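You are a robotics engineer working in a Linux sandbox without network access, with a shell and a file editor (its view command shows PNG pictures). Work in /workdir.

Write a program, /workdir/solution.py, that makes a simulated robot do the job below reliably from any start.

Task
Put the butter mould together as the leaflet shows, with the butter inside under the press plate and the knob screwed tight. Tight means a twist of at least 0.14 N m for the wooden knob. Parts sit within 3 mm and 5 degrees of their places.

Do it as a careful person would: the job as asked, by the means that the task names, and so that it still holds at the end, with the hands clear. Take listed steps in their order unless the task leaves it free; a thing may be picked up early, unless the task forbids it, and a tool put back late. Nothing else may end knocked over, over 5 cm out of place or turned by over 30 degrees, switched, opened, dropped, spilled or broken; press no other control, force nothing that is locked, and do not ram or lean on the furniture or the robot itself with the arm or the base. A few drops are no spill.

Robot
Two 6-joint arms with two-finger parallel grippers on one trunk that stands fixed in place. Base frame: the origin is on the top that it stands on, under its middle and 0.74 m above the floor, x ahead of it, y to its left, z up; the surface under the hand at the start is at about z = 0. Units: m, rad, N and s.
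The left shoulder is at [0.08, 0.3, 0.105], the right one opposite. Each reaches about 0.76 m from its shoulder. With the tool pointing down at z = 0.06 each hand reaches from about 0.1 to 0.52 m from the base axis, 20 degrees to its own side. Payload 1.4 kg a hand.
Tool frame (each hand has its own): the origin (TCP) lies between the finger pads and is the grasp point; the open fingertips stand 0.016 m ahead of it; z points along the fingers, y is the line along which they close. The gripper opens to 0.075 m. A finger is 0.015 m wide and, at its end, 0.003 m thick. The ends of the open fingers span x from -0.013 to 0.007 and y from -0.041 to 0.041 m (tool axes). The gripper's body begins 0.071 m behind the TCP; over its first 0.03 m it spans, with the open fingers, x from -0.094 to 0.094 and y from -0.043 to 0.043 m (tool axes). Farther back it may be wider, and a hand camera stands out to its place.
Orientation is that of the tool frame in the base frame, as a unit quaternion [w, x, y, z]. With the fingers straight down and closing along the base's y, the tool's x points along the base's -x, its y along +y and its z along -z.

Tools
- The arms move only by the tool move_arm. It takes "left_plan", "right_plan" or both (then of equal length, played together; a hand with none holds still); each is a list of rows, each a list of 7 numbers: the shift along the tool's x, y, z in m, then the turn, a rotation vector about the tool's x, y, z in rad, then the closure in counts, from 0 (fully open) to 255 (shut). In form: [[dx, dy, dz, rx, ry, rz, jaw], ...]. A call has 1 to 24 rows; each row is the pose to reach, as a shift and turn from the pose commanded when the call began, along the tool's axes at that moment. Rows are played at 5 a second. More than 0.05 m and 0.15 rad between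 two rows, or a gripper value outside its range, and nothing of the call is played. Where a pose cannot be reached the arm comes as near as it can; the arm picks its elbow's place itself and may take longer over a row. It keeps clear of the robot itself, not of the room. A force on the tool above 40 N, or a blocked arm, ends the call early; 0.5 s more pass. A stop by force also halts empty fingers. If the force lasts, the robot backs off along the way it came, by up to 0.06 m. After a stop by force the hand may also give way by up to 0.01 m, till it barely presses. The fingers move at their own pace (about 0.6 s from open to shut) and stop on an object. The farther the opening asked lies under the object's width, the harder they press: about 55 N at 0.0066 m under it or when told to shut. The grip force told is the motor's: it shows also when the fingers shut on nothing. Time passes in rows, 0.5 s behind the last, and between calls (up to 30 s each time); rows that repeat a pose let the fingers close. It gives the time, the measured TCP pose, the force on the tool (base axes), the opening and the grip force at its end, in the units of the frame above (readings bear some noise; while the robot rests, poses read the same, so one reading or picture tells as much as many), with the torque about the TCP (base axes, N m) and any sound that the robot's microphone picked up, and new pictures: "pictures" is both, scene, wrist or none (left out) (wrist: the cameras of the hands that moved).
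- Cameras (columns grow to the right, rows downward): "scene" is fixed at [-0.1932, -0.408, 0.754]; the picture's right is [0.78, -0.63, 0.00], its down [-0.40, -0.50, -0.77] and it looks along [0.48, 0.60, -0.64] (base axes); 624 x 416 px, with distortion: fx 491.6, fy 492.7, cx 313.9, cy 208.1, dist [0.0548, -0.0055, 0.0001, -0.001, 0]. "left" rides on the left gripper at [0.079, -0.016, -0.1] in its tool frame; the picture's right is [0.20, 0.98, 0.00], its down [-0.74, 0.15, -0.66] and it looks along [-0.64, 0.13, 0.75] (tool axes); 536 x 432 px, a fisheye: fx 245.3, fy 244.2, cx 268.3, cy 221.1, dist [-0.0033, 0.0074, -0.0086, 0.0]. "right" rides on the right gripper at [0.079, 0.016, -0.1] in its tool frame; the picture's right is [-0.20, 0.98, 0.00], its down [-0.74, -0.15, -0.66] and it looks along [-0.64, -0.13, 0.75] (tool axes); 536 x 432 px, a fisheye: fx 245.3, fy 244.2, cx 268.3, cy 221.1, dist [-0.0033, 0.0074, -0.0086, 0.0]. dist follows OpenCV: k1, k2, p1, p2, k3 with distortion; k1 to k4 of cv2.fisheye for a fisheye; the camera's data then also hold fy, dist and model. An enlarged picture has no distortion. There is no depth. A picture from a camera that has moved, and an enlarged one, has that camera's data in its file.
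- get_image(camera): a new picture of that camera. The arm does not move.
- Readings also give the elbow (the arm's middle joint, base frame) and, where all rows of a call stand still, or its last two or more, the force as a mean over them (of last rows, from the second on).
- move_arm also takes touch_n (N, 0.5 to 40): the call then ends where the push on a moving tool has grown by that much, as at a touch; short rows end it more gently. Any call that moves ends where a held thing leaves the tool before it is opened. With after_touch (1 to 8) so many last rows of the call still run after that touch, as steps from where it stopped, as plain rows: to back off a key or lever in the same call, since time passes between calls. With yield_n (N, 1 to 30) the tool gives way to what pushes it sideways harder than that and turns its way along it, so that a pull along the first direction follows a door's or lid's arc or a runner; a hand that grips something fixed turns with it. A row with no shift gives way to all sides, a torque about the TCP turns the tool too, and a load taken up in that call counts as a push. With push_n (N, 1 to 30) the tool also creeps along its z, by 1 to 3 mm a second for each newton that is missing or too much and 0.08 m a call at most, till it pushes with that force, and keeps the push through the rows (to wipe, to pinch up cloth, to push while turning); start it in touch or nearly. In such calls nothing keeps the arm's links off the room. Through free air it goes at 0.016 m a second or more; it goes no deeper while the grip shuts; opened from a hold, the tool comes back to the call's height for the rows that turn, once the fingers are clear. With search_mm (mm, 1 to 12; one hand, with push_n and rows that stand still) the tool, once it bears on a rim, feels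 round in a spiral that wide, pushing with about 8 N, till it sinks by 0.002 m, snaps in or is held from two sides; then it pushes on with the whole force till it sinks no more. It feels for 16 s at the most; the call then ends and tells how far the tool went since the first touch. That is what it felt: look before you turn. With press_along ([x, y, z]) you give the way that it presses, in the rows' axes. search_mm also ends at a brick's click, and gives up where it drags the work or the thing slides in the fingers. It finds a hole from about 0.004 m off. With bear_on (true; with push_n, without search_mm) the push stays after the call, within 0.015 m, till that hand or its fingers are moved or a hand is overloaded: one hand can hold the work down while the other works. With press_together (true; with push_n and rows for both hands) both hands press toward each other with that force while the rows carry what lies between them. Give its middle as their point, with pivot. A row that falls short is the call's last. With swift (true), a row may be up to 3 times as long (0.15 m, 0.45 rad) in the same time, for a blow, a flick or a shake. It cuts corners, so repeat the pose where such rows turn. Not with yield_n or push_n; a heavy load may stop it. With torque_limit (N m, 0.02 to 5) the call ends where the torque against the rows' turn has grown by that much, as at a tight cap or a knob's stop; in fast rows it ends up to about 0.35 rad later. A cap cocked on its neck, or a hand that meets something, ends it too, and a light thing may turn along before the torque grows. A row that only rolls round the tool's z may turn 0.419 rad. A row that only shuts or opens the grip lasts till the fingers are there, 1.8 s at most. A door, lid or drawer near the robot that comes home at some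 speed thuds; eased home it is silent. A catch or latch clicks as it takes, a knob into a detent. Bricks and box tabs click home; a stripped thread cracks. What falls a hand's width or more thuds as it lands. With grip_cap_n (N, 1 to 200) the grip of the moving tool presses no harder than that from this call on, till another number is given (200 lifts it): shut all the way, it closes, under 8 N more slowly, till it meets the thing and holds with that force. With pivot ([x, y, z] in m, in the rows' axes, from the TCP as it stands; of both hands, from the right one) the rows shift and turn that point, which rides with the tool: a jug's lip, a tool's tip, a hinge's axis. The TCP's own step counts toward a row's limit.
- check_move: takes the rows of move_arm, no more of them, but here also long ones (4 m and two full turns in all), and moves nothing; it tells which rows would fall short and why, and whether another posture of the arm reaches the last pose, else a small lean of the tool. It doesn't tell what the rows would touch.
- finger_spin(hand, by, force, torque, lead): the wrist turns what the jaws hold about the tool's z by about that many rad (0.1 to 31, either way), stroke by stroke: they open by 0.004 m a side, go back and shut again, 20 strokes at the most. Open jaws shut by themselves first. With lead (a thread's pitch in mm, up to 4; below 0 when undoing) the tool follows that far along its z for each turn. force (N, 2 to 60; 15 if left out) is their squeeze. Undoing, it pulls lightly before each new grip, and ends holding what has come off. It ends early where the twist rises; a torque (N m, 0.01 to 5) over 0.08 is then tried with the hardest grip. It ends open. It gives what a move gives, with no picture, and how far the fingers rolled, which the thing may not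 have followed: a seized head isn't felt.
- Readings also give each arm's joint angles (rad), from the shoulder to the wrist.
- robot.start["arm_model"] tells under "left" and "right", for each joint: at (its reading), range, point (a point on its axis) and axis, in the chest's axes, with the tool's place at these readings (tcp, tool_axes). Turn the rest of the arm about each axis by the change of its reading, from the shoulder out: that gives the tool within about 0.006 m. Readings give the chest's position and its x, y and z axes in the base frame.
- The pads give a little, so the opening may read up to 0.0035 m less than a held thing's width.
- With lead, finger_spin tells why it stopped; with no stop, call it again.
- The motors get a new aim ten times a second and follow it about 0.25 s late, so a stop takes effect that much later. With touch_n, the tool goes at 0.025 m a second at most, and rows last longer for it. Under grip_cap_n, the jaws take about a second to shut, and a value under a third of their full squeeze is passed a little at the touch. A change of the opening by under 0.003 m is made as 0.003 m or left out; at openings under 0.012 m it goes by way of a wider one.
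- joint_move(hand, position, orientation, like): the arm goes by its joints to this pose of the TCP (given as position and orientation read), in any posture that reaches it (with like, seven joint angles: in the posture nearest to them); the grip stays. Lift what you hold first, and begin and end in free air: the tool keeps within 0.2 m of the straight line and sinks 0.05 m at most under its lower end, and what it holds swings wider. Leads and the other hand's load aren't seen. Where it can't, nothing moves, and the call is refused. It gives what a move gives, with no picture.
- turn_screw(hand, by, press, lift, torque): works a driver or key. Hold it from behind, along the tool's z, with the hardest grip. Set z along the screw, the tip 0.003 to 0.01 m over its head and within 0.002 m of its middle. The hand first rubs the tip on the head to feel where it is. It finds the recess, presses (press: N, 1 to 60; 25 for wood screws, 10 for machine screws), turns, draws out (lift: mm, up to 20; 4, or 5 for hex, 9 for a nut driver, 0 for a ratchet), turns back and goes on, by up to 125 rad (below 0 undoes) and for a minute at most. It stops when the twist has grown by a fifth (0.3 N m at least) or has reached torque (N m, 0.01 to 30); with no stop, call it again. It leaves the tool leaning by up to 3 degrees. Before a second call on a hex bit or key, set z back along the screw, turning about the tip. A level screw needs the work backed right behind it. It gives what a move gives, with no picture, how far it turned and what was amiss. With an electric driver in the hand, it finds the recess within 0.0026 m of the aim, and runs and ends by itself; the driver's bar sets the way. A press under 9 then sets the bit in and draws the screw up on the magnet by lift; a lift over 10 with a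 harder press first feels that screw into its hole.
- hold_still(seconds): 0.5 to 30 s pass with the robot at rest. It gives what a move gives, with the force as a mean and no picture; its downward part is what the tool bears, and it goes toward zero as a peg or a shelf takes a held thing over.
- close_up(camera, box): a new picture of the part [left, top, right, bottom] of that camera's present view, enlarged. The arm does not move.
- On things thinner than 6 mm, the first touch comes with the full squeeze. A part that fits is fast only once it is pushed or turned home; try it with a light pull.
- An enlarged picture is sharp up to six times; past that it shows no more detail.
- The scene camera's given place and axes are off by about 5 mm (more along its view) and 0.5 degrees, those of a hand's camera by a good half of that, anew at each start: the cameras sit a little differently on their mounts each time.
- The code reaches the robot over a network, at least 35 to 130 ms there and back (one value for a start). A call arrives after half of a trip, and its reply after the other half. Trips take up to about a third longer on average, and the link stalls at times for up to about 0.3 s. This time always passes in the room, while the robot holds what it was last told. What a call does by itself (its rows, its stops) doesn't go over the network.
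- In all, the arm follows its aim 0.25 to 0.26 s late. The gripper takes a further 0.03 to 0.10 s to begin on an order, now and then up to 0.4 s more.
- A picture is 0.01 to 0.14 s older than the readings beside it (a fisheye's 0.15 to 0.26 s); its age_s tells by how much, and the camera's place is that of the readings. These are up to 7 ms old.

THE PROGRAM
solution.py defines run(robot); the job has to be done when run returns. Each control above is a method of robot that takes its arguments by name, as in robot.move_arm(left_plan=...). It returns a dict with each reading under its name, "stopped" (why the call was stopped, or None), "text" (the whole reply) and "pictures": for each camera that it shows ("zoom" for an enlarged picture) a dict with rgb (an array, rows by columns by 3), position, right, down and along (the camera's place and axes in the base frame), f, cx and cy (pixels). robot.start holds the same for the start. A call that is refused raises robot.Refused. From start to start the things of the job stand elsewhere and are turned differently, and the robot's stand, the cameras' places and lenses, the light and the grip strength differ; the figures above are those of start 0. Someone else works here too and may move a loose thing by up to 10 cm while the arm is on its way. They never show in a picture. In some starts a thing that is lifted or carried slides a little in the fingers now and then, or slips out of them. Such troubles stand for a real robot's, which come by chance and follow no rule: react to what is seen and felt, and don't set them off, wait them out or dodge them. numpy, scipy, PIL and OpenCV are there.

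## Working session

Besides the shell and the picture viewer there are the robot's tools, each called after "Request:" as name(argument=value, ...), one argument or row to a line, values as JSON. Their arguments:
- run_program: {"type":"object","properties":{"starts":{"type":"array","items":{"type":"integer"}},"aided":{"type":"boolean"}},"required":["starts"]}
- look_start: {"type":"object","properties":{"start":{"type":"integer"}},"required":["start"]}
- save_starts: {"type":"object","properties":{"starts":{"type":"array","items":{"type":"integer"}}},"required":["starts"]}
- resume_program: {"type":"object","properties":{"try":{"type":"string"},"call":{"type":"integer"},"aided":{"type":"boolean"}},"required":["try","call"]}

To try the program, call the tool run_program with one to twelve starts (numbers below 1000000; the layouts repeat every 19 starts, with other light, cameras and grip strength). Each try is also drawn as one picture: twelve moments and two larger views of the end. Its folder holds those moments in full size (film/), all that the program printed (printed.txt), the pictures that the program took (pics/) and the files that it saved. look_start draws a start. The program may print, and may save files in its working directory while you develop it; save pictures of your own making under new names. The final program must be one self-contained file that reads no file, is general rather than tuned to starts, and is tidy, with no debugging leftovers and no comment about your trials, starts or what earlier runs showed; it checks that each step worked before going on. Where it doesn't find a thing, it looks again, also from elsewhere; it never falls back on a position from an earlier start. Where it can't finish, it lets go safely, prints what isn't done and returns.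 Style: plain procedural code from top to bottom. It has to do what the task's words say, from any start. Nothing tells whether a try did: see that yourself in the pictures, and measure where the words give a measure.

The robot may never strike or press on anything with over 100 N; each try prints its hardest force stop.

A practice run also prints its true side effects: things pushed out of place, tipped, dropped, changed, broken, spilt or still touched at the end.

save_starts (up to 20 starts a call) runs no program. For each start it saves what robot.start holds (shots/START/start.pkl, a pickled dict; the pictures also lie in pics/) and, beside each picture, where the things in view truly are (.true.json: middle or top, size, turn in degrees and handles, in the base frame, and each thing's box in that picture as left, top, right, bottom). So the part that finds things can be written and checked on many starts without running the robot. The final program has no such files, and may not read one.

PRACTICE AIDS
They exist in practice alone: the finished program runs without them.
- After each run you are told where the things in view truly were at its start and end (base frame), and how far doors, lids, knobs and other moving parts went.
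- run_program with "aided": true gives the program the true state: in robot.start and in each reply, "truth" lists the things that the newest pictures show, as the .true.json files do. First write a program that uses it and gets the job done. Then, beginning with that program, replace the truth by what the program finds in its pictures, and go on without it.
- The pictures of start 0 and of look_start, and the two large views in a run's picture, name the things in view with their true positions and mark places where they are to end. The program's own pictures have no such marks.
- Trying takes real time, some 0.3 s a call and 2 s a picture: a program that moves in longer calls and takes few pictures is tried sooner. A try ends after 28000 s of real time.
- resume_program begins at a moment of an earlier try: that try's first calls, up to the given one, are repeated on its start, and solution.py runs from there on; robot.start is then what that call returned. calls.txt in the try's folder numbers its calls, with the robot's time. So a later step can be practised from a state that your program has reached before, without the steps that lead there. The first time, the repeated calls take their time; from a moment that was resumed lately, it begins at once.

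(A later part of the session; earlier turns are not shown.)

```bash
cd /workdir; cat src/c_arm.py src/d_plan.py
```

```text
# ---------------------------------------------------------------- arms
# An arm's joints truly stand at their readings plus fixed offsets, plus what shifts the tool by a
# fixed step, and its camera sits a little off its given mount.  Hand poses are true poses, not readings.

JOINTS = [0, 1, 3, 4, 5, 6]
AXES = (2, 1, 1, 1, 0, 2)
SQUARE = np.array([0, 0, 1, 1, 1, 0]) * np.pi / 2
DOWN = turn(1, np.pi)
OPEN = 0.075


def read_pose(reply, hand):
    w, x, y, z = reply[hand + '_orientation']
    return pose(Rotation.from_quat([x, y, z, w]).as_matrix(), reply[hand + '_position'])


def make_arm(start, hand):
    """An arm's geometry at the joint angles SQUARE, where the tool points down, and its state."""
    model = start['arm_model'][hand]
    axes, points, at, limits = (np.array(model[key])[JOINTS] for key in ('axis', 'point', 'at', 'range'))
    points += start['chest position']
    T = np.eye(4)
    for k in range(6):
        swing = about(points[k], from_step(np.r_[0, 0, 0, unit(axes[k]) * (SQUARE[k] - at[k])]))
        axes[k], points[k] = T[:3, :3] @ axes[k], moved(T, points[k])
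        T = T @ swing
    points[:, 1] = points[0, 1]
    points[4:] = points[5, 0], points[0, 1], points[4, 2]
    tool = read_pose(start, hand)
    given_mount = inv(tool) @ camera_pose(start['pictures'][hand])
    return SimpleNamespace(hand=hand, side=np.sign(points[0, 1]), points=points, limits=limits, tool=T @ tool,
                           signs=np.sign(axes[range(6), AXES]), given_mount=given_mount, mount=given_mount,
                           offsets=np.zeros(6), shift=np.zeros(3), joints=at, width=start[hand + '_width'],
                           aim=tool, opening=OPEN, holds=None, grip=None)


def forward(arm, joints):
    """Tool pose(s) at joint angles."""
    T = np.eye(4)
    for k in range(6):
        T = T @ about(arm.points[k], turn(AXES[k], arm.signs[k] * (joints[..., k] - SQUARE[k])))
    return T @ arm.tool


def backward(arm, T):
    """Joint angles for tool pose(s), elbow up; NaN where out of reach."""
    M = T @ inv(arm.tool)
    wrist = M[..., :3, :3] @ arm.points[5] + M[..., :3, 3] - arm.points[0]
    swing = np.arctan2(wrist[..., 1], wrist[..., 0])
    R = turn(2, -swing) @ M
    pitch = np.arctan2(R[..., 0, 2], R[..., 2, 2])
    tip, roll = np.arcsin(-np.clip(R[..., 1, 2], -1, 1)), np.arctan2(R[..., 1, 0], R[..., 1, 1])
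    foot, upper, fore, link = np.diff(arm.points[:5, 2] + 1j * arm.points[:5, 0])
    span = wrist[..., 2] + 1j * np.hypot(wrist[..., 0], wrist[..., 1]) - foot - link * np.exp(1j * pitch)
    cosine = (abs(span) ** 2 - abs(upper) ** 2 - abs(fore) ** 2) / (2 * abs(upper * fore))
    elbow = np.arccos(np.where(abs(cosine) < 1, cosine, np.nan)) - np.angle(fore / upper)
    shoulder = np.angle(span * np.conj(upper + fore * np.exp(1j * elbow)))
    return np.stack([swing, shoulder, elbow, pitch - shoulder - elbow, tip, roll], -1) * arm.signs + SQUARE


def true_joints(arm, joints):
    """The angles at which the joints stand at their readings."""
    nudged = backward(arm, shift(*arm.shift / 100) @ forward(arm, joints))
    return joints + arm.offsets + 100 * (nudged - joints)


def hand_at(arm, joints):
    """True hand pose(s) at joint readings."""
    return forward(arm, true_joints(arm, joints))


def joints_at(arm, T, rounds=8):
    """Joint readings at true hand pose(s)."""
    joints = backward(arm, shift(*-arm.shift) @ T) - arm.offsets
    for _ in range(rounds):
        joints = joints + backward(arm, T) - true_joints(arm, joints)
    return joints


def hand_pose(arm):
    return hand_at(arm, arm.joints)


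def slack(arm, T):
    """How far (rad) the joints and their readings stay from their limits, and the elbow from straight, at hand pose(s)."""
    joints = np.array([backward(arm, T), joints_at(arm, T, 0)])
    room = np.minimum(joints - arm.limits[:, 0], arm.limits[:, 1] - joints).min(-1)
    return np.nan_to_num(np.minimum(room, joints[..., 2] - 0.55).min(0), nan=-1.0)


# ---------------------------------------------------------------- the parts and their places

# Where the parts belong, in the base's frame and in the leaflet's order.
PLACES = {
    'side': [flat(0, -0.035, 0.012, 0), flat(0, 0.035, 0.012, np.pi)],
    'end': [flat(x, 0, 0.022, np.pi / 2) for x in (-0.066, 0.066)],
    'clamp': [flat(x, 0, 0.052, np.pi / 2) for x in (-0.0854, 0.0854)],
    'butter': [shift(z=0.023)],
    'plate': [shift(z=0.072)],
    'knob': [shift(z=0.092)],
}

# How a part is held to be put in (mm): the width between the fingers, the height of their
# tips over its foot, and how far they rise to be well clear of it.
GRIPS = {'side': (14, 42, 40), 'end': (12, 35, 37), 'clamp': (14, 27, 25), 'butter': (48, 36, 25),
         'plate': (54, 8, 37), 'knob': (32, 10, 40)}

# The blocks by which a part that has fallen over can be taken.
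BLOCKS = {
    'side': [(-75, 75, -7, 7, 0, 70)],
    'end': [(-32.5, 32.5, -6, 6, 0, 60)],
    'clamp': [(-42, 42, -7, 7, 25, 40), (-55, -43, -7, 7, 0, 40), (43, 55, -7, 7, 0, 40)],
    'butter': [(-57, 57, -24, 24, 0, 48)],
    'plate': [(-59, 59, -27, 27, 0, 20)],
    'knob': [(-16, 16, -16, 16, 14, 38), (-13, 13, -13, 13, 0, 10)],
}

# A tight part goes in tilted, with the lower edge that the camera sees first.  It sways while it
# sinks, till that edge finds the gap, slides up to the gap's end and is then laid level.  Each line:
# the rows to get there, that edge's offset along the part and its height over its place (mm), the
# tilt (degrees), how far this edge and the far one sway across, and how far the part sways along (mm).
ENTRIES = {
    'side': ((0, -4, 15, 4, 0, 0, 0), (24, -4, 5, 4, 2.5, 2.5, 0), (6, -3, -1, 4, 2.5, 2.5, 0), (6, 5, -1, 4, 1, 1, 0),
             (18, 5, -3, 0, 1, 2.5, 0), (6, 2, -6, -1, 1, 2, 0), (3, 0, -5, 0, 0, 0, 0)),
    'end': ((0, -2, 65, 8, 0, 0, 0), (24, -2, 56, 8, 2, 2, 0), (6, 2.5, 55, 8, 1, 1, 0), (24, 2.5, 54, 0, 1, 2.5, 0),
            (6, 1.5, 47, 0, 1, 2.5, 0)),
    'clamp': ((0, 4, 36, 7, 0, 0, 0), (5, 4, 16, 7, 0, 0, 0), (5, -2, 16, 7, 0, 0, 0), (6, -2, 15, 0, 0, 0, 0),
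              (3, 0, 9, 0, 0, 0, 0), (18, 0, 3, 0, 2, 2, 0), (12, 0, 1, 0, 3.5, 3.5, 0), (6, 0, -4, 0, 2, 3.5, 0),
              (3, 0, -4, 0, 0, 0, 0)),
    'butter': ((0, 0, 66, 0, 0, 0, 0), (12, 0, 52, 0, 1, 1, 0)),
    'plate': ((0, -3, 15, 4, 0, 0, 0), (24, -3, 5, 4, 2.5, 2.5, 0), (6, 4, 4, 4, 1, 1, 0), (24, 3.5, 1, 0, 1, 3, 0),
              (3, 0, 0, 0, 0, 0, 0)),
    'knob': ((0, 0, 16, 0, 0, 0, 0), (12, 0, 9.5, 0, 1, 1, 1), (12, 0, 7, 0, 2.5, 2.5, 2.5), (3, 0, 4, 0, 0, 0, 0)),
}

# In mm over its place: a part meets its guides at the first height, and has found its way in once it lies lower
# than the second.  It is then lowered to the third and let go, and has to be seen lower than the fourth.
HEIGHTS = {'side': (10, 4, -5, 3.5), 'end': (60, 55.5, -5, 3.5), 'clamp': (27, 3.2, -4, 3.2), 'butter': (59, 59, 23, 14),
           'plate': (10, 6, 0, 4), 'knob': (12, 9.8, 4, 9.8)}


def turns_of(world, kind):
    """The poses, in the base's frame, in which a part fills one of the places that are left."""
    angles = np.arange(0, 2 * np.pi, {'side': 2, 'knob': 0.125}.get(kind, 1) * np.pi)
    return (np.array(world.places[kind])[:, None] @ turn(2, angles)).reshape(-1, 4, 4)


def righted(thing, T):
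    """Of the poses in which a thing looks the same as at T, the most upright one."""
    if thing.kind == 'knob':
        return T @ turn(2, np.arctan2(T[2, 1], T[2, 0]))
    corners = thing.shape['corners']
    same = [S for S in about(thing.shape['middle'], QUARTER_TURNS)
            if np.linalg.norm(moved(S, corners)[:, None] - corners, axis=-1).min(1).max() < MM]
    return max(T @ same, key=lambda T: T[2, 2])


def levelled(thing, T, floor):
    """The pose T set flat on a floor of this height."""
    tilt = np.cross(T[:3, :3] @ T[2, :3].round(), (0, 0, 1))
    T = about(moved(T, thing.shape['middle']), from_step(np.r_[0, 0, 0, tilt])) @ T
    return shift(z=floor - moved(T, thing.shape['corners'])[:, 2].min()) @ T


def look_alikes(thing, T):
    """The pose T, and others in which the thing has nearly the same outline."""
    turns = {'side': [turn(axis, np.pi) for axis in range(3)], 'end': [turn(1, np.pi / 2)]}.get(thing.kind, [])
    return [T] + [T @ about(thing.shape['middle'], S) for S in turns]


def entry(part, hand):
    """The part's poses, row by row, on its way into its place (which is the origin)."""
    keys = np.array(ENTRIES[part.kind], float)
    rows = np.arange(keys[:, 0].sum() + 1)
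    along, height, tilt = (np.interp(rows, np.cumsum(keys[:, 0]), values) for values in keys.T[1:4])
    sways = np.repeat(keys[:, 4:], np.maximum(keys[:, 0], 1).astype(int), 0).T * MM
    first, far, lengthwise = sways * np.sin((rows + [[0], [0], [1.5]]) * np.pi / 3)
    near = np.sign(hand[0, 0] + 1e-9)
    edge = near * part.shape['corners'][:, 0].max()
    return (flat(edge + near * along * MM + lengthwise, first, height * MM, (first - far) / (2 * edge))
            @ turn(1, near * tilt * DEG) @ shift(-edge))


def leaning(part, angles):
    """Turns of a part that tip it sideways in the mouth of its guides."""
    return about((0, 0, HEIGHTS[part.kind][0] * MM), turn(0, np.asarray(angles)))


def within_reach(world, arm, place, poses):
    """Poses of the held part against its place, each leaning by as little as the arm's reach allows."""
    angles = np.linspace(-0.2, 0.2, 81)
    leant = leaning(arm.holds, angles)[:, None] @ poses
    room = slack(arm, world.mould.pose @ place @ leant @ inv(arm.grip))
    return leant[np.argmin(abs(angles)[:, None] + 100 * np.maximum(0, 0.025 - room), 0), range(leant.shape[1])]


# ---------------------------------------------------------------- ways through free air

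CARRY = 0.105  # hand and load travel this high, over everything on the table
FOOT = joined_boxes([(-45, 45, -45, 45, 0, 150)], 'black')
WRIST = [box_corners((-94, -8, -36, 36, -230, -71)), box_corners((-10, 96, -30, 30, -140, -88))]


def skin(pieces, spacing):
    """Points all over the surfaces of some convex pieces."""
    shares = np.array([(a, b, 24 - a - b) for a in range(25) for b in range(25 - a)]) / 24
    points = np.vstack([(shares @ piece[ConvexHull(piece).simplices]).reshape(-1, 3) for piece in pieces])
    return np.vstack([points[np.unique((points / spacing).round(), axis=0, return_index=True)[1]], *pieces])


FINGER = skin(hand_shape(0)['pieces'][:1], 0.006)
PALM = skin(hand_shape(0)['pieces'][2:] + WRIST, 0.016)


def hand_points(opening):
    finger = FINGER + (0, opening / 2, 0)
    return np.vstack([finger, finger * (1, -1, 1), PALM])


def whole_hand(opening):
    return with_planes({'pieces': hand_shape(opening)['pieces'] + WRIST})


def standing(world, *but):
    """Shapes and poses of the things whose places are known."""
    return [(t.shape, t.pose) for t in world.things if not t.lost and not any(t is b for b in but)]


def obstacles(world, *but):
    """Shapes and poses of what stands on the table, the robot's own feet included."""
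    return standing(world, *but) + [(FOOT, shift(x, y)) for x, y in [(0, 0), *(arm.points[0, :2] for arm in world.arms)]]


def clearance(poses, points, things, table=0.0):
    """The least gap, up to 0.03, that points riding at these poses leave to the things and the table."""
    points = moved(np.array(poses), points).reshape(-1, 3)
    gap = points[:, 2].min() - table
    for shape, T in things:
        corners = moved(T, shape['corners'])
        near = points[((points > corners.min(0) - 0.03) & (points < corners.max(0) + 0.03)).all(1)]
        if len(near):
            gap = min(gap, gap_to(shape, moved(inv(T), near)).min())
    return min(gap, 0.03)


def straight(A, B, count):
    """Poses from A on to B's position."""
    return flat(*(np.linspace(0, 1, count) * (B - A)[:3, 3:]), 0) @ A


def lifted(arm, T, rise, points=None):
    """The pose T raised, or raised till the points are that high; the tool leans and draws back where it must."""
    out = T[:3, 3] - arm.points[0]
    heading = turn(2, np.arctan2(out[1], out[0]))
    lean, back = (a.ravel() for a in np.meshgrid(np.arange(-0.6, 0.8, 0.04), np.arange(0, 0.16, 0.01)))
    poses = about(T[:3, 3], heading @ turn(1, -lean) @ heading.T) @ T
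    if points is not None:
        rise = np.maximum(0, rise - (poses[:, 2, :3] @ points.T + poses[:, 2, 3:]).min(1))
        back = back - max(0, 0.2 - np.hypot(*out[:2]))
    poses[:, :3, 3] -= back[:, None] * heading[:3, 0]
    poses[:, 2, 3] += rise
    room = slack(arm, poses)
    return poses[np.argmin(abs(lean) + 6 * back + 100 * np.maximum(0, 0.04 - room))]


def between(arm, A, B, step):
    """Poses after A up to B, with the joints turning evenly by at most step."""
    a, b = backward(arm, A), backward(arm, B)
    if np.isnan(b - a).any():
        raise Trouble('the way is out of reach')
    return forward(arm, np.linspace(a, b, int(np.abs(b - a).max() / step) + 2)[1:])


def route(arm, A, B, points):
    """Poses from A to B by way of the carrying height."""
    first, last = (lifted(arm, T, CARRY, points) for T in (A, B))
    stops = [A, first, *(lifted(arm, T, CARRY, points) for T in between(arm, first, last, 0.5)[:-1]), last, B]
    return np.vstack([between(arm, a, b, 0.07) for a, b in zip(stops, stops[1:])])


def station(arm, bearing, radius, height, roll=0.0, lean=0.0):
    """A hand pose round the arm's foot; a positive bearing is toward the arm's own side."""
    return (flat(*arm.points[0, :2], 0, arm.side * bearing) @ shift(radius, 0, height)
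            @ turn(1, -lean) @ turn(2, arm.side * roll) @ DOWN)


REST = (0.9, 0.2, 0.155)


# ---------------------------------------------------------------- choosing arm and grasp
# A grasp holds the hand's pose in the part's frame, its pose before it goes in, and the width that it closes on.

TIP = 0.016


def pitched(tips, width, clear, pitches):
    """Grasps with the fingertips at a pose whose z points away from the part."""
    poses = tips @ flat(0, 0, 0.007 * abs(np.sin(pitches)), 0) @ turn(1, pitches) @ DOWN @ shift(z=-TIP)
    return [SimpleNamespace(pose=T, hover=shift(*clear * tips[:3, 2]) @ T, width=width) for T in poses]


def usual_grasps(part):
    """The ways to hold a part for putting it in."""
    width, height, clear = np.array(GRIPS[part.kind]) * MM
    return [grasp for spin in np.arange(0, 2 * np.pi, np.pi / 8 if part.kind == 'knob' else np.pi)
            for grasp in pitched(flat(0, 0, height, spin), width, clear, np.arange(-0.7, 0.71, 0.1))]


def all_grasps(part):
    """The ways to hold a part from any of its sides."""
    grasps = []
    for block, R in itertools.product(BLOCKS[part.kind], QUARTER_TURNS):
        spans = np.reshape(block, (3, 2)) * MM
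        length, width, height = abs(np.ptp(spans, axis=1) @ R[:3, :3])
        depth = min(0.022, height - 0.0025)
        for along in {0, min(0, 0.015 - length / 2) * 0.8, max(0, length / 2 - 0.015) * 0.8} if width < OPEN else ():
            tips = shift(*spans.mean(1)) @ R @ shift(along, 0, height / 2 - depth)
            grasps += pitched(tips, width, depth + 0.02, np.arange(-0.9, 0.91, 0.15))
    return [grasp for grasp in grasps if gap_to(part.shape, moved(grasp.pose, hand_points(grasp.width))).min() > -MM]


def effort(world, parts, grasps, most_lean=1.0):
    """How awkward it is for each arm, with each grasp, at each of a part's poses; infinite where it can't."""
    parts = np.reshape(parts, (-1, 4, 4))
    poses, hovers = (np.array(each)[:, None] for each in zip(*((g.pose, g.hover) for g in grasps)))
    lean = np.arccos(np.clip(-poses[:, 0, :3, 2] @ parts[:, 2, :3].T, -1, 1))
    costs = np.full((2, *lean.shape), np.inf)
    g, k = np.nonzero(lean < most_lean)
    for arm, cost in zip(world.arms, costs):
        room = np.minimum(slack(arm, parts[k] @ poses[g, 0]), slack(arm, parts[k] @ hovers[g, 0]))
        cost[g, k] = np.where(room > 0.03, lean[g, k] + 0.03 / np.maximum(room, 0.03), np.inf)
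    return costs


def cheapest(costs, fine):
    """The index of the least finite cost that passes a test, or None."""
    for index in zip(*np.unravel_index(np.argsort(costs, axis=None)[:400], costs.shape)):
        if np.isfinite(costs[index]) and fine(*index):
            return index
    return None


def sweep(T, grasp):
    """The hand's poses on its way to a part at T."""
    return T @ straight(grasp.hover, grasp.pose, 5)


def picks(world, part, grasps):
    """Those grasps that can take the part where it lies, each with its opening, and their costs for each arm."""
    costs = effort(world, part.pose, grasps)[..., 0]
    things = obstacles(world, part)
    for g in np.nonzero(np.isfinite(costs).any(0))[0]:
        grasp = grasps[g]
        for room in (0.02, 0.008):
            grasp.opening = min(OPEN, grasp.width + room)
            gap = clearance(sweep(part.pose, grasp), hand_points(grasp.opening), things + [(part.shape, part.pose)], -0.003)
            if gap > 0.001:
                break
        costs[:, g] += 0.001 / gap + 0.008 / room + RANDOM.uniform(0, 0.3 * world.troubles) if gap > 0.001 else np.inf
    usable = np.isfinite(costs).any(0)
    return list(itertools.compress(grasps, usable)), costs[:, usable]


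def puts(world, part, grasps):
    """What it costs each arm to put the part in with each grasp at each of its places; it leans only if it must."""
    places = world.mould.pose @ turns_of(world, part.kind)
    ways = [entry(part, grasp.pose)[[-1, 0]] @ grasp.pose for grasp in grasps + usual_grasps(part)[:30]]
    for lean in (0, 0.07, 0.14):
        costs = np.minimum(*(effort(world, places, [SimpleNamespace(pose=low @ last, hover=high @ shift(z=0.005) @ first)
                                                    for last, first in ways])
                             for low, high in leaning(part, np.outer((lean, -lean), (0.6, 1)))))
        if np.isfinite(costs).any():
            return 2 * costs[:, :len(grasps)]
    raise Trouble(f'neither hand reaches the place of the {part.kind}')


def free_spots(world, part, lying=np.eye(4)):
    """Poses on the bare table for a part that lies in a certain way, and what it costs to go on from each."""
    hull = ConvexHull(world.extent).equations
    x, y, yaw = RANDOM.uniform((0.14, -0.45, 0), (0.48, 0.55, 2 * np.pi), (4000, 3)).T
    spots = flat(x, y, 0, yaw)[(np.c_[x, y] @ hull[:, :2].T + hull[:, 2]).max(1) < 0] @ lying
    taken = np.ones((400, 800), np.uint8)
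    for shape, T in obstacles(world, part):
        cv2.fillConvexPoly(taken, cv2.convexHull((moved(T, shape['corners'])[:, 1::-1] * 500 + (400, 0)).astype(np.int32)), 0)
    gaps = cv2.distanceTransform(taken, cv2.DIST_L2, 3) / 500
    cells = (moved(spots, part.shape['point'][::8])[..., :2] * 500 + (0, 400)).astype(int)
    gap = gaps[cells[..., 0], cells[..., 1]].min(1)
    roomy = np.nonzero(gap > 0.012)[0][:500]
    spots, grasps = spots[roomy], usual_grasps(part)[:45]
    onward = (effort(world, spots, grasps) + puts(world, part, grasps).min(2, keepdims=True)).min((0, 1))
    return spots, np.minimum(onward, 10 + 10 * abs(spots[:, 1, 3])) + 0.02 / gap[roomy]


def has_room(world, part, T, grasp, opening):
    """Whether the hand can leave a part at T."""
    return clearance(sweep(T, grasp), hand_points(min(OPEN, opening)), obstacles(world, part), -0.002) > 0


def plan_meeting(world, part, grasps, to_pick):
    """The arm and grasp to take a fallen part with, the other hand's grasp, and the pose in the air where they meet."""
    seconds = [grasp for grasp in all_grasps(part) if grasp.pose[2, 2] < -0.72 and (grasp.hover - grasp.pose)[2, 3] > 0.01]
    meetings = np.tile(np.eye(4), (1500, 1, 1))
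    meetings[:, :3, :3] = Rotation.random(1500, RANDOM).as_matrix()
    meetings[:, :3, 3] = RANDOM.uniform((0.24, -0.04, 0.18), (0.38, 0.04, 0.25), (1500, 3))
    meetings = meetings @ shift(*-part.shape['middle'])
    giving, taking = (effort(world, meetings, each, 1.35) ** 2 for each in (grasps, seconds))
    where, costs = np.zeros((2, len(grasps), len(seconds)), int), np.zeros((2, len(grasps), len(seconds)))
    for a, g in np.ndindex(2, len(grasps)):
        both = giving[a, g] + taking[1 - a]
        where[a, g], costs[a, g] = both.argmin(1), both.min(1) + 2 * to_pick[a, g]

    def apart(a, g, s):
        T = meetings[where[a, g, s]]
        seconds[s].opening = min(OPEN, seconds[s].width + 0.02)
        pairs = [(world.arms[a], grasps[g], seconds[s]), (world.arms[1 - a], seconds[s], grasps[g])]
        if any(clearance(sweep(T, own), hand_points(own.opening), [(whole_hand(other.opening), T @ other.pose)]) < 0.008
               for _, own, other in pairs):
            return False
        return all(clearance(route(arm, T @ own.hover, station(arm, *REST), PALM), hand_points(own.opening),
                             [(whole_hand(other.opening), T @ other.pose), (part.shape, T)]) > 0.008
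                   for arm, own, other in pairs)

    index = cheapest(costs, apart)
    if index is None:
        raise Trouble(f'neither hand can stand the {part.kind} up')
    a, g, s = index
    return SimpleNamespace(arm=world.arms[a], grasp=grasps[g], place=None, second=seconds[s], meeting=meetings[where[index]])


def plan_move(world, part):
    """How to bring a part straight to one of its places, or else upright to a spot from where that can be done."""
    places = turns_of(world, part.kind)
    grasps, to_pick = picks(world, part, usual_grasps(part))
    if grasps:
        goals = world.mould.pose @ shift(z=max(HEIGHTS[part.kind][2], 0) * MM + 0.004) @ places
        index = cheapest(to_pick[..., None] + puts(world, part, grasps),
                         lambda a, g, k: has_room(world, part, goals[k], grasps[g], grasps[g].width + 0.004))
        if index:
            return SimpleNamespace(arm=world.arms[index[0]], grasp=grasps[index[1]], place=places[index[2]], second=None)
    if not grasps or part.pose[2, 2] < 0.9:
        grasps, to_pick = picks(world, part, all_grasps(part))
    if not grasps:
        raise Trouble(f'neither hand can get at the {part.kind}')
    spots, onward = free_spots(world, part)
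    costs = to_pick[..., None] + effort(world, spots, grasps) + onward
    costs[:, [clearance([grasp.pose], hand_points(grasp.opening), []) < 0.002 for grasp in grasps]] = np.inf
    index = cheapest(costs, lambda a, g, k: has_room(world, part, spots[k], grasps[g], grasps[g].opening))
    if index:
        return SimpleNamespace(arm=world.arms[index[0]], grasp=grasps[index[1]], place=None, second=None)
    return plan_meeting(world, part, grasps, to_pick)
```

```bash
cd /workdir; cat src/e_move.py src/f_survey.py
```

```text
# ---------------------------------------------------------------- moving and looking

FRICTION = 0.22 * DEG  # by about this much a moving joint trails its command


def note(world, reply):
    """Takes over the readings of a reply, and notices a part that has slipped out."""
    for arm in world.arms:
        arm.joints = backward(arm, read_pose(reply, arm.hand))
        arm.width = reply[arm.hand + '_width']
    for arm in world.arms:
        part = arm.holds
        if part:
            part.pose = hand_pose(arm) @ arm.grip
        if part and arm.width < arm.grasp.width - 0.008:
            arm.holds, arm.opening, part.lost = None, OPEN, True
            raise Trouble(f'the {part.kind} slipped out of the fingers')


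def play(world, arm, aims, **options):
    """Plays rows of tool poses, as the readings have them; arm.aim keeps the one that was last commanded."""
    jaw = round(255 * (1 - arm.opening / OPEN))
    for first in range(0, len(aims), 24):
        chunk = aims[first:first + 24]
        rows = [[*map(float, to_step(T)), jaw] for T in inv(arm.aim) @ chunk]
        reply = world.robot.move_arm(**{arm.hand + '_plan': rows}, **options)
        arm.aim = read_pose(reply, arm.hand) if reply['stopped'] else chunk[-1]
        note(world, reply)
        if reply['stopped'] and 'torque_limit' in options:
            break
        if reply['stopped']:
            raise Trouble('a move was stopped: ' + reply['stopped'])
    return reply


def readings_at(arm, poses):
    """The joint readings at hand poses."""
    joints = joints_at(arm, np.reshape(poses, (-1, 4, 4)))
    if np.isnan(joints).any() or (abs(joints - arm.limits.mean(1)) > np.ptp(arm.limits, axis=1) / 2 + 0.02).any():
        raise Trouble('the way is out of reach')
    return joints


def paced(arm, joints, stride):
    """Rows that follow a path of joint readings, at most stride and 0.14 rad apart."""
    rows, aims = [arm.aim], forward(arm, joints)
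    while len(aims):
        ahead = np.array([to_step(T) for T in inv(rows[-1]) @ aims])
        sizes = np.maximum(np.linalg.norm(ahead[:, :3], axis=1) / stride, np.linalg.norm(ahead[:, 3:], axis=1) / 0.14)
        within = np.argmax(np.r_[sizes, 2] > 1)
        rows.append(aims[within - 1] if within else rows[-1] @ from_step(ahead[0] / np.ceil(sizes[0])))
        aims = aims[within:]
    return np.array(rows[1:] + rows[-1:])


def follow(world, arm, poses, stride=0.035):
    """Moves the hand to a pose in free air, or along a path."""
    play(world, arm, paced(arm, readings_at(arm, poses), stride))


def settle(world, arm, poses, stride=0.035):
    """As follow, but a fading shake frees the joints of their friction, so that the sag that is left can be taken out."""
    joints = readings_at(arm, poses)
    shake = np.outer(np.linspace(0.8, 0, 11) * (-1) ** np.arange(11) * DEG, (1, 1, -1, 1, 1, 1))
    reply = play(world, arm, np.vstack([paced(arm, joints, stride), forward(arm, joints[-1] + shake)]))
    arm.aim = read_pose(reply, arm.hand)


def feel(world, arm, poses):
    """Plays hand poses that lie close together, one a row, with each joint's command ahead by its friction."""
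    joints = readings_at(arm, poses)
    lead = FRICTION * np.tanh(np.diff(joints, axis=0, prepend=[arm.joints]) / (0.1 * DEG))
    play(world, arm, np.vstack([paced(arm, joints[:1] + lead[:1], 0.01)[:-1], forward(arm, joints + lead)]))


def set_fingers(world, arm, opening, **options):
    arm.opening = opening
    play(world, arm, np.array([arm.aim] * 2), **options)


def way_to(arm, T):
    """Poses that bring the hand, with its load, to T by way of the carrying height."""
    points = hand_points(max(arm.width, arm.opening))
    if arm.holds:
        points = np.vstack([points, moved(arm.grip, arm.holds.shape['corners'])])
    return route(arm, hand_pose(arm), T, points)


def rest(world, arm):
    """Takes an arm out of the way."""
    T = station(arm, *REST)
    if np.linalg.norm((hand_pose(arm) - T)[:3, 3]) > 0.03:
        follow(world, arm, way_to(arm, T))


def partner(world, arm):
    return next(other for other in world.arms if other is not arm)


def look(world, arm):
    """A view from the hand's camera."""
    picture = world.robot.get_image(camera=arm.hand)['pictures'][arm.hand]
    arm.joints = backward(arm, camera_pose(picture) @ inv(arm.given_mount))
    other = partner(world, arm)
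    return posed({'pictures': [picture], 'arm': arm, 'joints': arm.joints,
                  'screens': [(hand_shape(arm.width), None), (whole_hand(other.width), hand_pose(other))]})


def posed(view):
    """Sets a view's camera and hand where the arm's present calibration puts them."""
    hand = hand_at(view['arm'], view['joints'])
    view['camera'] = hand @ view['arm'].mount
    view['screens'][0] = view['screens'][0][0], hand
    return view


def enlarge(world, view, points, least=130):
    """Adds to the view an enlarged picture of what lies round some points."""
    whole = view['pictures'][0]
    pixels = project(whole, moved(inv(view['camera']), np.reshape(points, (-1, 3))))
    pixels = pixels[in_picture(whole, pixels)]
    if len(pixels):
        middle = (pixels.min(0) + pixels.max(0)) / 2
        half = np.clip(np.ptp(pixels, axis=0).max() + 12, least, 300) / 2
        corner = np.clip(middle - half, 0, np.array(whole['rgb'].shape[1::-1]) - 2 * half)
        box = [int(v) for v in (*corner, *(corner + 2 * half))]
        view['pictures'].append(world.robot.close_up(camera=view['arm'].hand, box=box)['pictures']['zoom'])


def close_view(world, arm, thing):
    view = look(world, arm)
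    enlarge(world, view, moved(thing.pose, thing.shape['point']))
    return view


# ---------------------------------------------------------------- the first look round

AREA = (0.07, 0.66, -0.62, 0.72)
HOME = (0.0, 0.34, 0.11)
ERROR_SPREAD = np.r_[np.array([0.8, 0.5, 0.5, 3, 2.5, 2.5]) * DEG, [3 * MM] * 6, [0.35 * DEG] * 3]

# Where each hand stands to look round: bearing, radius, height, roll and lean.
STATIONS = ((0.1, 0.38, 0.16, 0.0, 0.2), (0.3, 0.35, 0.155, 1.2, 0.08), (0.8, 0.38, 0.165, 0.0, 0.2),
            (0.9, 0.21, 0.15, 0.0, 0.0), (0.0, 0.2, 0.15, 0.0, 0.0), (-0.9, 0.22, 0.15, 0.0, 0.0),
            (-0.75, 0.34, 0.15, 0.9, 0.05), (-0.1, 0.35, 0.15, -1.4, 0.06))


def make_thing(kind, T=None, on=None):
    """A thing on the table; floor is the height of what it lies flat on, None where that isn't known."""
    return SimpleNamespace(kind=kind, shape=SHAPES[kind], pose=shift(0.3) if T is None else T, lost=T is None, on=on,
                           floor=0.01 if on else 0.005 * (kind == 'butter'), checked=kind != 'side')


def upright_rests(thing):
    """The poses, but for its place, in which a thing may stand at first."""
    return flat(0, 0, thing.floor, np.arange(0, 0.1 if thing.kind == 'knob' else np.pi, 7.5 * DEG))


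def look_round(world, stations):
    """Views from some stations, given as (arm, hand pose)."""
    views = []
    for arm, T in stations:
        if views:
            rest(world, partner(world, arm))
        follow(world, arm, way_to(arm, T))
        views.append(look(world, arm))
    return views


def finger_tips(width):
    return np.array([(0.0059, side * (width / 2 + 0.0015), 0.0144) for side in (-1, 1)])


def find_finger_tips(arm, views):
    """Pixels of the open fingers' tips, dark against the brightest that the views show behind them."""
    bright = np.max([view['pictures'][0]['rgb'].max(2) for view in views], 0).astype(np.float32)
    tips = []
    for u, v in project(views[0]['pictures'][0], moved(inv(arm.mount), finger_tips(OPEN))).round().astype(int):
        patch = cv2.resize(bright[v - 22:v + 26, u - 24:u + 24], None, fx=4, fy=4, interpolation=cv2.INTER_CUBIC)
        dark = patch < (np.percentile(patch, 3) + np.median(patch[:100])) / 2
        labels = cv2.connectedComponents(dark.astype(np.uint8))[1]
        rows, columns = np.nonzero(labels == np.bincount(labels[-1][labels[-1] > 0], minlength=2).argmax())
        tips.append((np.array([columns[rows < rows.min() + 8].mean(), rows.min()]) + 0.5) / 4 + (u - 24.5, v - 22.5))
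    return np.array(tips)


def sighting(view, thing, found):
    """What a fit tells of the camera's pose against a thing, and how much that weighs."""
    seen = inv(view['camera']) @ found['pose']
    R, lever = seen[:3, :3].T, inv(seen)[:3, 3]
    carry = np.block([[R, np.cross(lever, R.T).T], [np.zeros((3, 3)), R]])
    doubt = 4 * inv(found['information'] + np.diag(spread(100, 100) ** -2)) + carry * spread(0.5, 0.15) ** 2 @ carry.T
    return SimpleNamespace(arm=view['arm'], joints=view['joints'], thing=thing, back=inv(seen),
                           weight=inv(np.linalg.cholesky(doubt)))


def adjust(arm, errors):
    """Gives an arm its errors: joint offsets, the hand's shift at the home pose, the camera's step off its mount."""
    home = backward(arm, station(arm, *HOME))
    arm.offsets, arm.mount = errors[:6], arm.given_mount @ from_step(errors[9:])
    arm.shift = errors[6:9] + (forward(arm, home) - forward(arm, home + arm.offsets))[:3, 3]


def calibrate(world, views, sightings):
    """Settles the arms' errors and the sighted things' places together."""
    things = [t for t in world.things if any(s.thing is t for s in sightings)]
    places = np.array([t.pose for t in things]).reshape(-1, 4, 4)

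    def misfits(x, tolerance):
        for thing, T in zip(things, places @ flat(x[30::3], x[31::3], 0, x[32::3])):
            thing.pose = T
        parts = [x[30:] / 0.1]
        for arm, errors in zip(world.arms, x[:30].reshape(2, 15)):
            adjust(arm, errors)
            tips = project(arm.lens, moved(inv(arm.mount), finger_tips(OPEN)))
            parts += [errors / ERROR_SPREAD, np.arcsinh(2 * (tips - arm.tips)).ravel()]
            own = [s for s in sightings if s.arm is arm]
            if own:
                cameras = hand_at(arm, np.array([s.joints for s in own])) @ arm.mount
                off = [s.back for s in own] @ inv(cameras) @ [s.thing.pose for s in own]
                steps = np.c_[off[:, :3, 3], Rotation.from_matrix(off[:, :3, :3]).as_rotvec()]
                miss = np.einsum('nij,nj->ni', [s.weight for s in own], steps)
                size = (miss ** 2).sum(1, keepdims=True) / tolerance ** 2 + 1e-9
                parts.append((miss * np.sqrt(np.log1p(size) / size)).ravel())
        return np.concatenate(parts)

    x = np.zeros(30 + 3 * len(things))
    for tolerance in (30, 10, 3):
        x = least_squares(misfits, x, args=(tolerance,), x_scale=0.01, max_nfev=15).x
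    misfits(x, tolerance)
    for view in views:
        posed(view)


def first_sightings(world, views, thing):
    """Finds a thing in each view on its own, as the arms are not calibrated yet, and keeps what agrees."""
    hits = []
    for view in views:
        x, y = view['camera'][:2, 3]
        area = (AREA[0], 0.58, max(AREA[2], y - 0.36), min(AREA[3], y + 0.36))
        for score, T in find([view], thing.shape, upright_rests(thing), area, standing(world), 1, spread(4, 2.5)):
            if score > 0.3:
                found = fit(view, thing.shape, T, spread(10, 3.5))
                if found['match'] > 0.5:
                    hits.append((score * found['match'], view, found))
    if not hits:
        return []
    places = np.array([found['pose'][:2, 3] for _, _, found in hits])
    agree = np.linalg.norm(places[:, None] - places, axis=-1) < 0.05
    scores = np.array([hit[0] for hit in hits])
    best = (agree @ scores + scores).argmax()
    yaw = yaw_of(hits[best][2]['pose'])
    thing.pose, thing.lost = flat(*places[agree[best]].mean(0), thing.floor, yaw), False
    sightings = []
    for _, view, found in itertools.compress(hits, agree[best]):
        if np.cos(yaw_of(found['pose']) - yaw) < 0:
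            found = fit(view, thing.shape, found['pose'] @ turn(2, np.pi), spread(10, 3.5), search=False)
        if found['match'] > 0.5:
            sightings.append(sighting(view, thing, found))
    return sightings


def all_sightings(world, views, thing, T):
    """Fits a thing near T in every view that shows it well."""
    fits = [(view, fit(view, thing.shape, T, spread(4, 1.2), standing(world, thing))) for view in views]
    return [sighting(view, thing, found) for view, found in fits if found['match'] > 0.5 and found['count'] > 25]


def survey(world):
    """Looks round with both hands, calibrates the arms and finds the things."""
    views = []
    for arm in world.arms:
        own = look_round(world, [(arm, station(arm, *where)) for where in STATIONS])
        rest(world, arm)
        arm.lens, arm.table, arm.tips = own[0]['pictures'][0], table_tint(own), find_finger_tips(arm, own)
        views += own
    kinds = ['base', 'sides', 'ends', 'butter', 'knob', 'plate']
    world.things = [make_thing(kind) for kind in kinds]
    calibrate(world, views, [s for thing in world.things for s in first_sightings(world, views, thing)])
    world.things = [make_thing(kind) for kind in kinds + ['clamp', 'clamp']]
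    sightings = []
    for thing in world.things:
        jitter = spread((4, 4, 0), (0, 0, 3))
        for score, T in find(views, thing.shape, upright_rests(thing), AREA, standing(world), 2, jitter):
            own = all_sightings(world, views, thing, T) if score > 0.2 and thing.lost else []
            if own:
                thing.pose, thing.lost = T, False
                sightings += own
    calibrate(world, views, sightings)
    pickle.dump([bare(v) for v in views], open('survey.pkl', 'wb')) if KEEP[0] else 0  #dbg


def take_stock(world):
    """Notes the mould, the boards in their holders, the butter's dish, and how far the free table surely reaches."""
    world.mould = world.things[0]
    world.extent = [t.pose[:2, 3] for t in world.things] + [arm.points[0, :2] for arm in world.arms]
    for thing in list(world.things):
        if thing.kind in ('sides', 'ends'):
            board = thing.kind[:-1]
            thing.kind, thing.shape = board + ' holder', SHAPES[board + ' holder']
            world.things += [make_thing(board) if thing.lost else make_thing(board, thing.pose @ slot, thing)
                             for slot in IN_HOLDER]
        if thing.kind == 'butter' and not thing.lost:
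            world.things.append(make_thing('dish', shift(z=-thing.floor) @ thing.pose))


# ---------------------------------------------------------------- keeping track of things

def lose(thing):
    thing.lost = True
    return Trouble(f'the {thing.kind} is not where it was')


def relocate(world, thing, T):
    """Gives a thing a new pose; what stands on it goes along."""
    for other in world.things:
        if other.on is thing:
            relocate(world, other, T @ inv(thing.pose) @ other.pose)
    for arm in world.arms:
        if arm.holds is thing:
            arm.grip = inv(hand_pose(arm)) @ T
    thing.pose = T


SEEN = 0.2  # a thing that is there has at least this share of its edges borne out


def fit_resting(world, view, thing, T):
    """Fits a thing that lies about at T."""
    upward = abs(T[2, :3]) > 0.7
    if thing.floor is None:
        return fit(view, thing.shape, T, spread(np.where(upward, 0.3, 3), 2), standing(world, thing))
    doubt = spread(np.where(upward, 1.5, 3), np.where(upward, 1.3, 0.5))
    return fit(view, thing.shape, levelled(thing, T, thing.floor), doubt, standing(world, thing))


def refit(world, view, thing, nudges=()):
    """Corrects a thing's pose from a view, trying also some other poses near it; tells whether it is still there."""
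    fits = [fit_resting(world, view, thing, T) for T in (thing.pose, *nudges)]
    found = max(fits, key=lambda found: found['match'] + 0.03 * (found is fits[0]))
    if thing is not world.mould:  #dbg
        print('  refit', thing.kind, '%.2f' % found['match'], found['count'], mmdeg(inv(thing.pose) @ found['pose']), ['%.2f' % f['match'] for f in fits[1:]] or '', '' if found is fits[0] else 'NUDGED %.2f' % fits[0]['match'])  #dbg
        keep('refit', view, thing.kind, thing.pose, thing.floor, standing(world, thing), world.robot.truth)  #dbg
        snap(view, [(thing.shape, found['pose'])], 'refit_' + thing.kind[:5])  #dbg
    else:  #dbg
        print(' mould %.2f' % found['match'], end='')  #dbg
    if found['match'] > SEEN:
        relocate(world, thing, found['pose'])
    return found['match'] > SEEN


def shoved(thing):
    """Poses to which a thing may have been pushed along itself, where most of its edges would still fit."""
    along = thing.pose[:3, 0] * (1, 1, 0)
    return [shift(*step * along) @ thing.pose for step in (-0.04, -0.02, 0.02, 0.04)]


def turned_otherwise(world, view, part):
    """Tells a part's pose from those that look nearly alike; true if it was mistaken."""
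    poses = [T for T in look_alikes(part, part.pose) if not part.on or T[2, 2] > 0.9]
    fits = [fit_resting(world, view, part, T) for T in poses]
    best = np.argmax([found['match'] + 0.02 * (k == 0) for k, found in enumerate(fits)])
    print('  alike', ['%.2f' % f['match'] for f in fits])  #dbg
    if best:
        relocate(world, part, righted(part, fits[best]['pose']))
    part.checked = True
    return best > 0


def fit_in_all(world, views, thing, T):
    """Fits a thing near T to several views together; gives how well they bear it out, and the pose."""
    others = standing(world, thing)
    for doubt in (spread(5, 4), spread(2.5, 1.5)):
        fits = [found for view in views if (found := fit(view, thing.shape, T, doubt, others))['count'] > 20]
        weights = [found['match'] ** 4 * inv(4 * inv(found['information'] + np.diag(doubt ** -2)) + np.diag(spread(1, 0.3) ** 2))
                   for found in fits]
        if not fits:
            return 0.0, T
        pull = sum(weight @ to_step(inv(T) @ found['pose']) for weight, found in zip(weights, fits))
        T = T @ from_step(np.linalg.solve(sum(weights) + 1e-3 * np.eye(6), pull))
    return sum(found['match'] * found['count'] for found in fits) / (40 + sum(found['count'] for found in fits)), T


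def any_rests(thing):
    """Poses, but for its place, in which a fallen thing may lie: flat on the table, or aslant on something."""
    count = 3000
    aslant = RANDOM.random(count) < 0.6
    poses = flat(0, 0, 0, RANDOM.uniform(0, 2 * np.pi, count)) @ turn(0, aslant * RANDOM.normal(0, 0.4, count))
    poses = poses @ turn(2, RANDOM.uniform(0, 2 * np.pi, count)) @ RANDOM.choice(QUARTER_TURNS, count)
    poses = poses @ shift(*-thing.shape['middle'])
    floors = aslant * RANDOM.choice([0, 0, 0, 0.012, 0.024, 0.04, 0.06, 0.08], count)
    poses[:, 2, 3] += floors - moved(poses, thing.shape['corners'])[..., 2].min(1)
    return poses


def search(world, views, thing, area):
    """The pose of a thing that the views bear out best, and how well."""
    if thing is world.mould:
        rests, jitter = turn(2, np.arange(0, 2 * np.pi, 7.5 * DEG)), spread((4, 4, 0), (0, 0, 3))
    else:
        rests, jitter = any_rests(thing), spread(5, 6)
    poses = [T for _, T in find(views, thing.shape, rests, area, standing(world, thing), 12, jitter)[:6]]
    if thing.kind in PLACES and not world.mould.lost:
        poses += [world.mould.pose @ place for place in world.places[thing.kind]]
    fits = [fit_in_all(world, views, thing, T) for T in poses + [thing.pose]]
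    print('  search', ['%.2f' % f[0] for f in fits])  #dbg
    fits += [fit_in_all(world, views, thing, T) for T in look_alikes(thing, max(fits, key=lambda pair: pair[0])[1])[1:]]
    return max(fits, key=lambda pair: pair[0])


def seek(world, thing):
    """Finds a lost thing: first from the nearest stations, then from all, then from others."""
    x, y = thing.pose[:2, 3]
    stations = [(arm, station(arm, *where)) for arm in world.arms for where in STATIONS]
    nearest = np.argsort([np.hypot(*T[:2, 3] - (x, y)) for _, T in stations])
    others = [(arm, station(arm, *np.add(where, (0.25, -0.03, 0, -0.5 * np.sign(where[3] + 0.1), 0))))
              for arm in world.arms for where in STATIONS]
    views = []
    for batch, area in (([stations[i] for i in sorted(nearest[:4])], (x - 0.2, x + 0.2, y - 0.2, y + 0.2)),
                        ([stations[i] for i in sorted(nearest[4:])], AREA), (others, AREA)):
        rest(world, partner(world, batch[0][0]))
        views = views[:4] + look_round(world, batch)
        match, T = search(world, views, thing, area)
        print('SEEK', thing.kind, '%.2f' % match, T[:3, 3] * 1e3, T[2, :3], true_near(world, thing, T))  #dbg
        keep_seek(world, views, thing, area, T)  #dbg
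        if match > 0.42:
            lies_flat = abs(T[2, :3]).max() > 0.995 and moved(T, thing.shape['corners'])[:, 2].min() < 0.004
            thing.floor, thing.on, thing.lost = 0.0 if lies_flat else None, None, False
            thing.checked = thing.kind != 'side'
            T = levelled(thing, T, 0) if lies_flat else T
            thing.pose = T if thing is world.mould else righted(thing, T)
            return
    raise Trouble(f'the {thing.kind} is nowhere to be seen')
```

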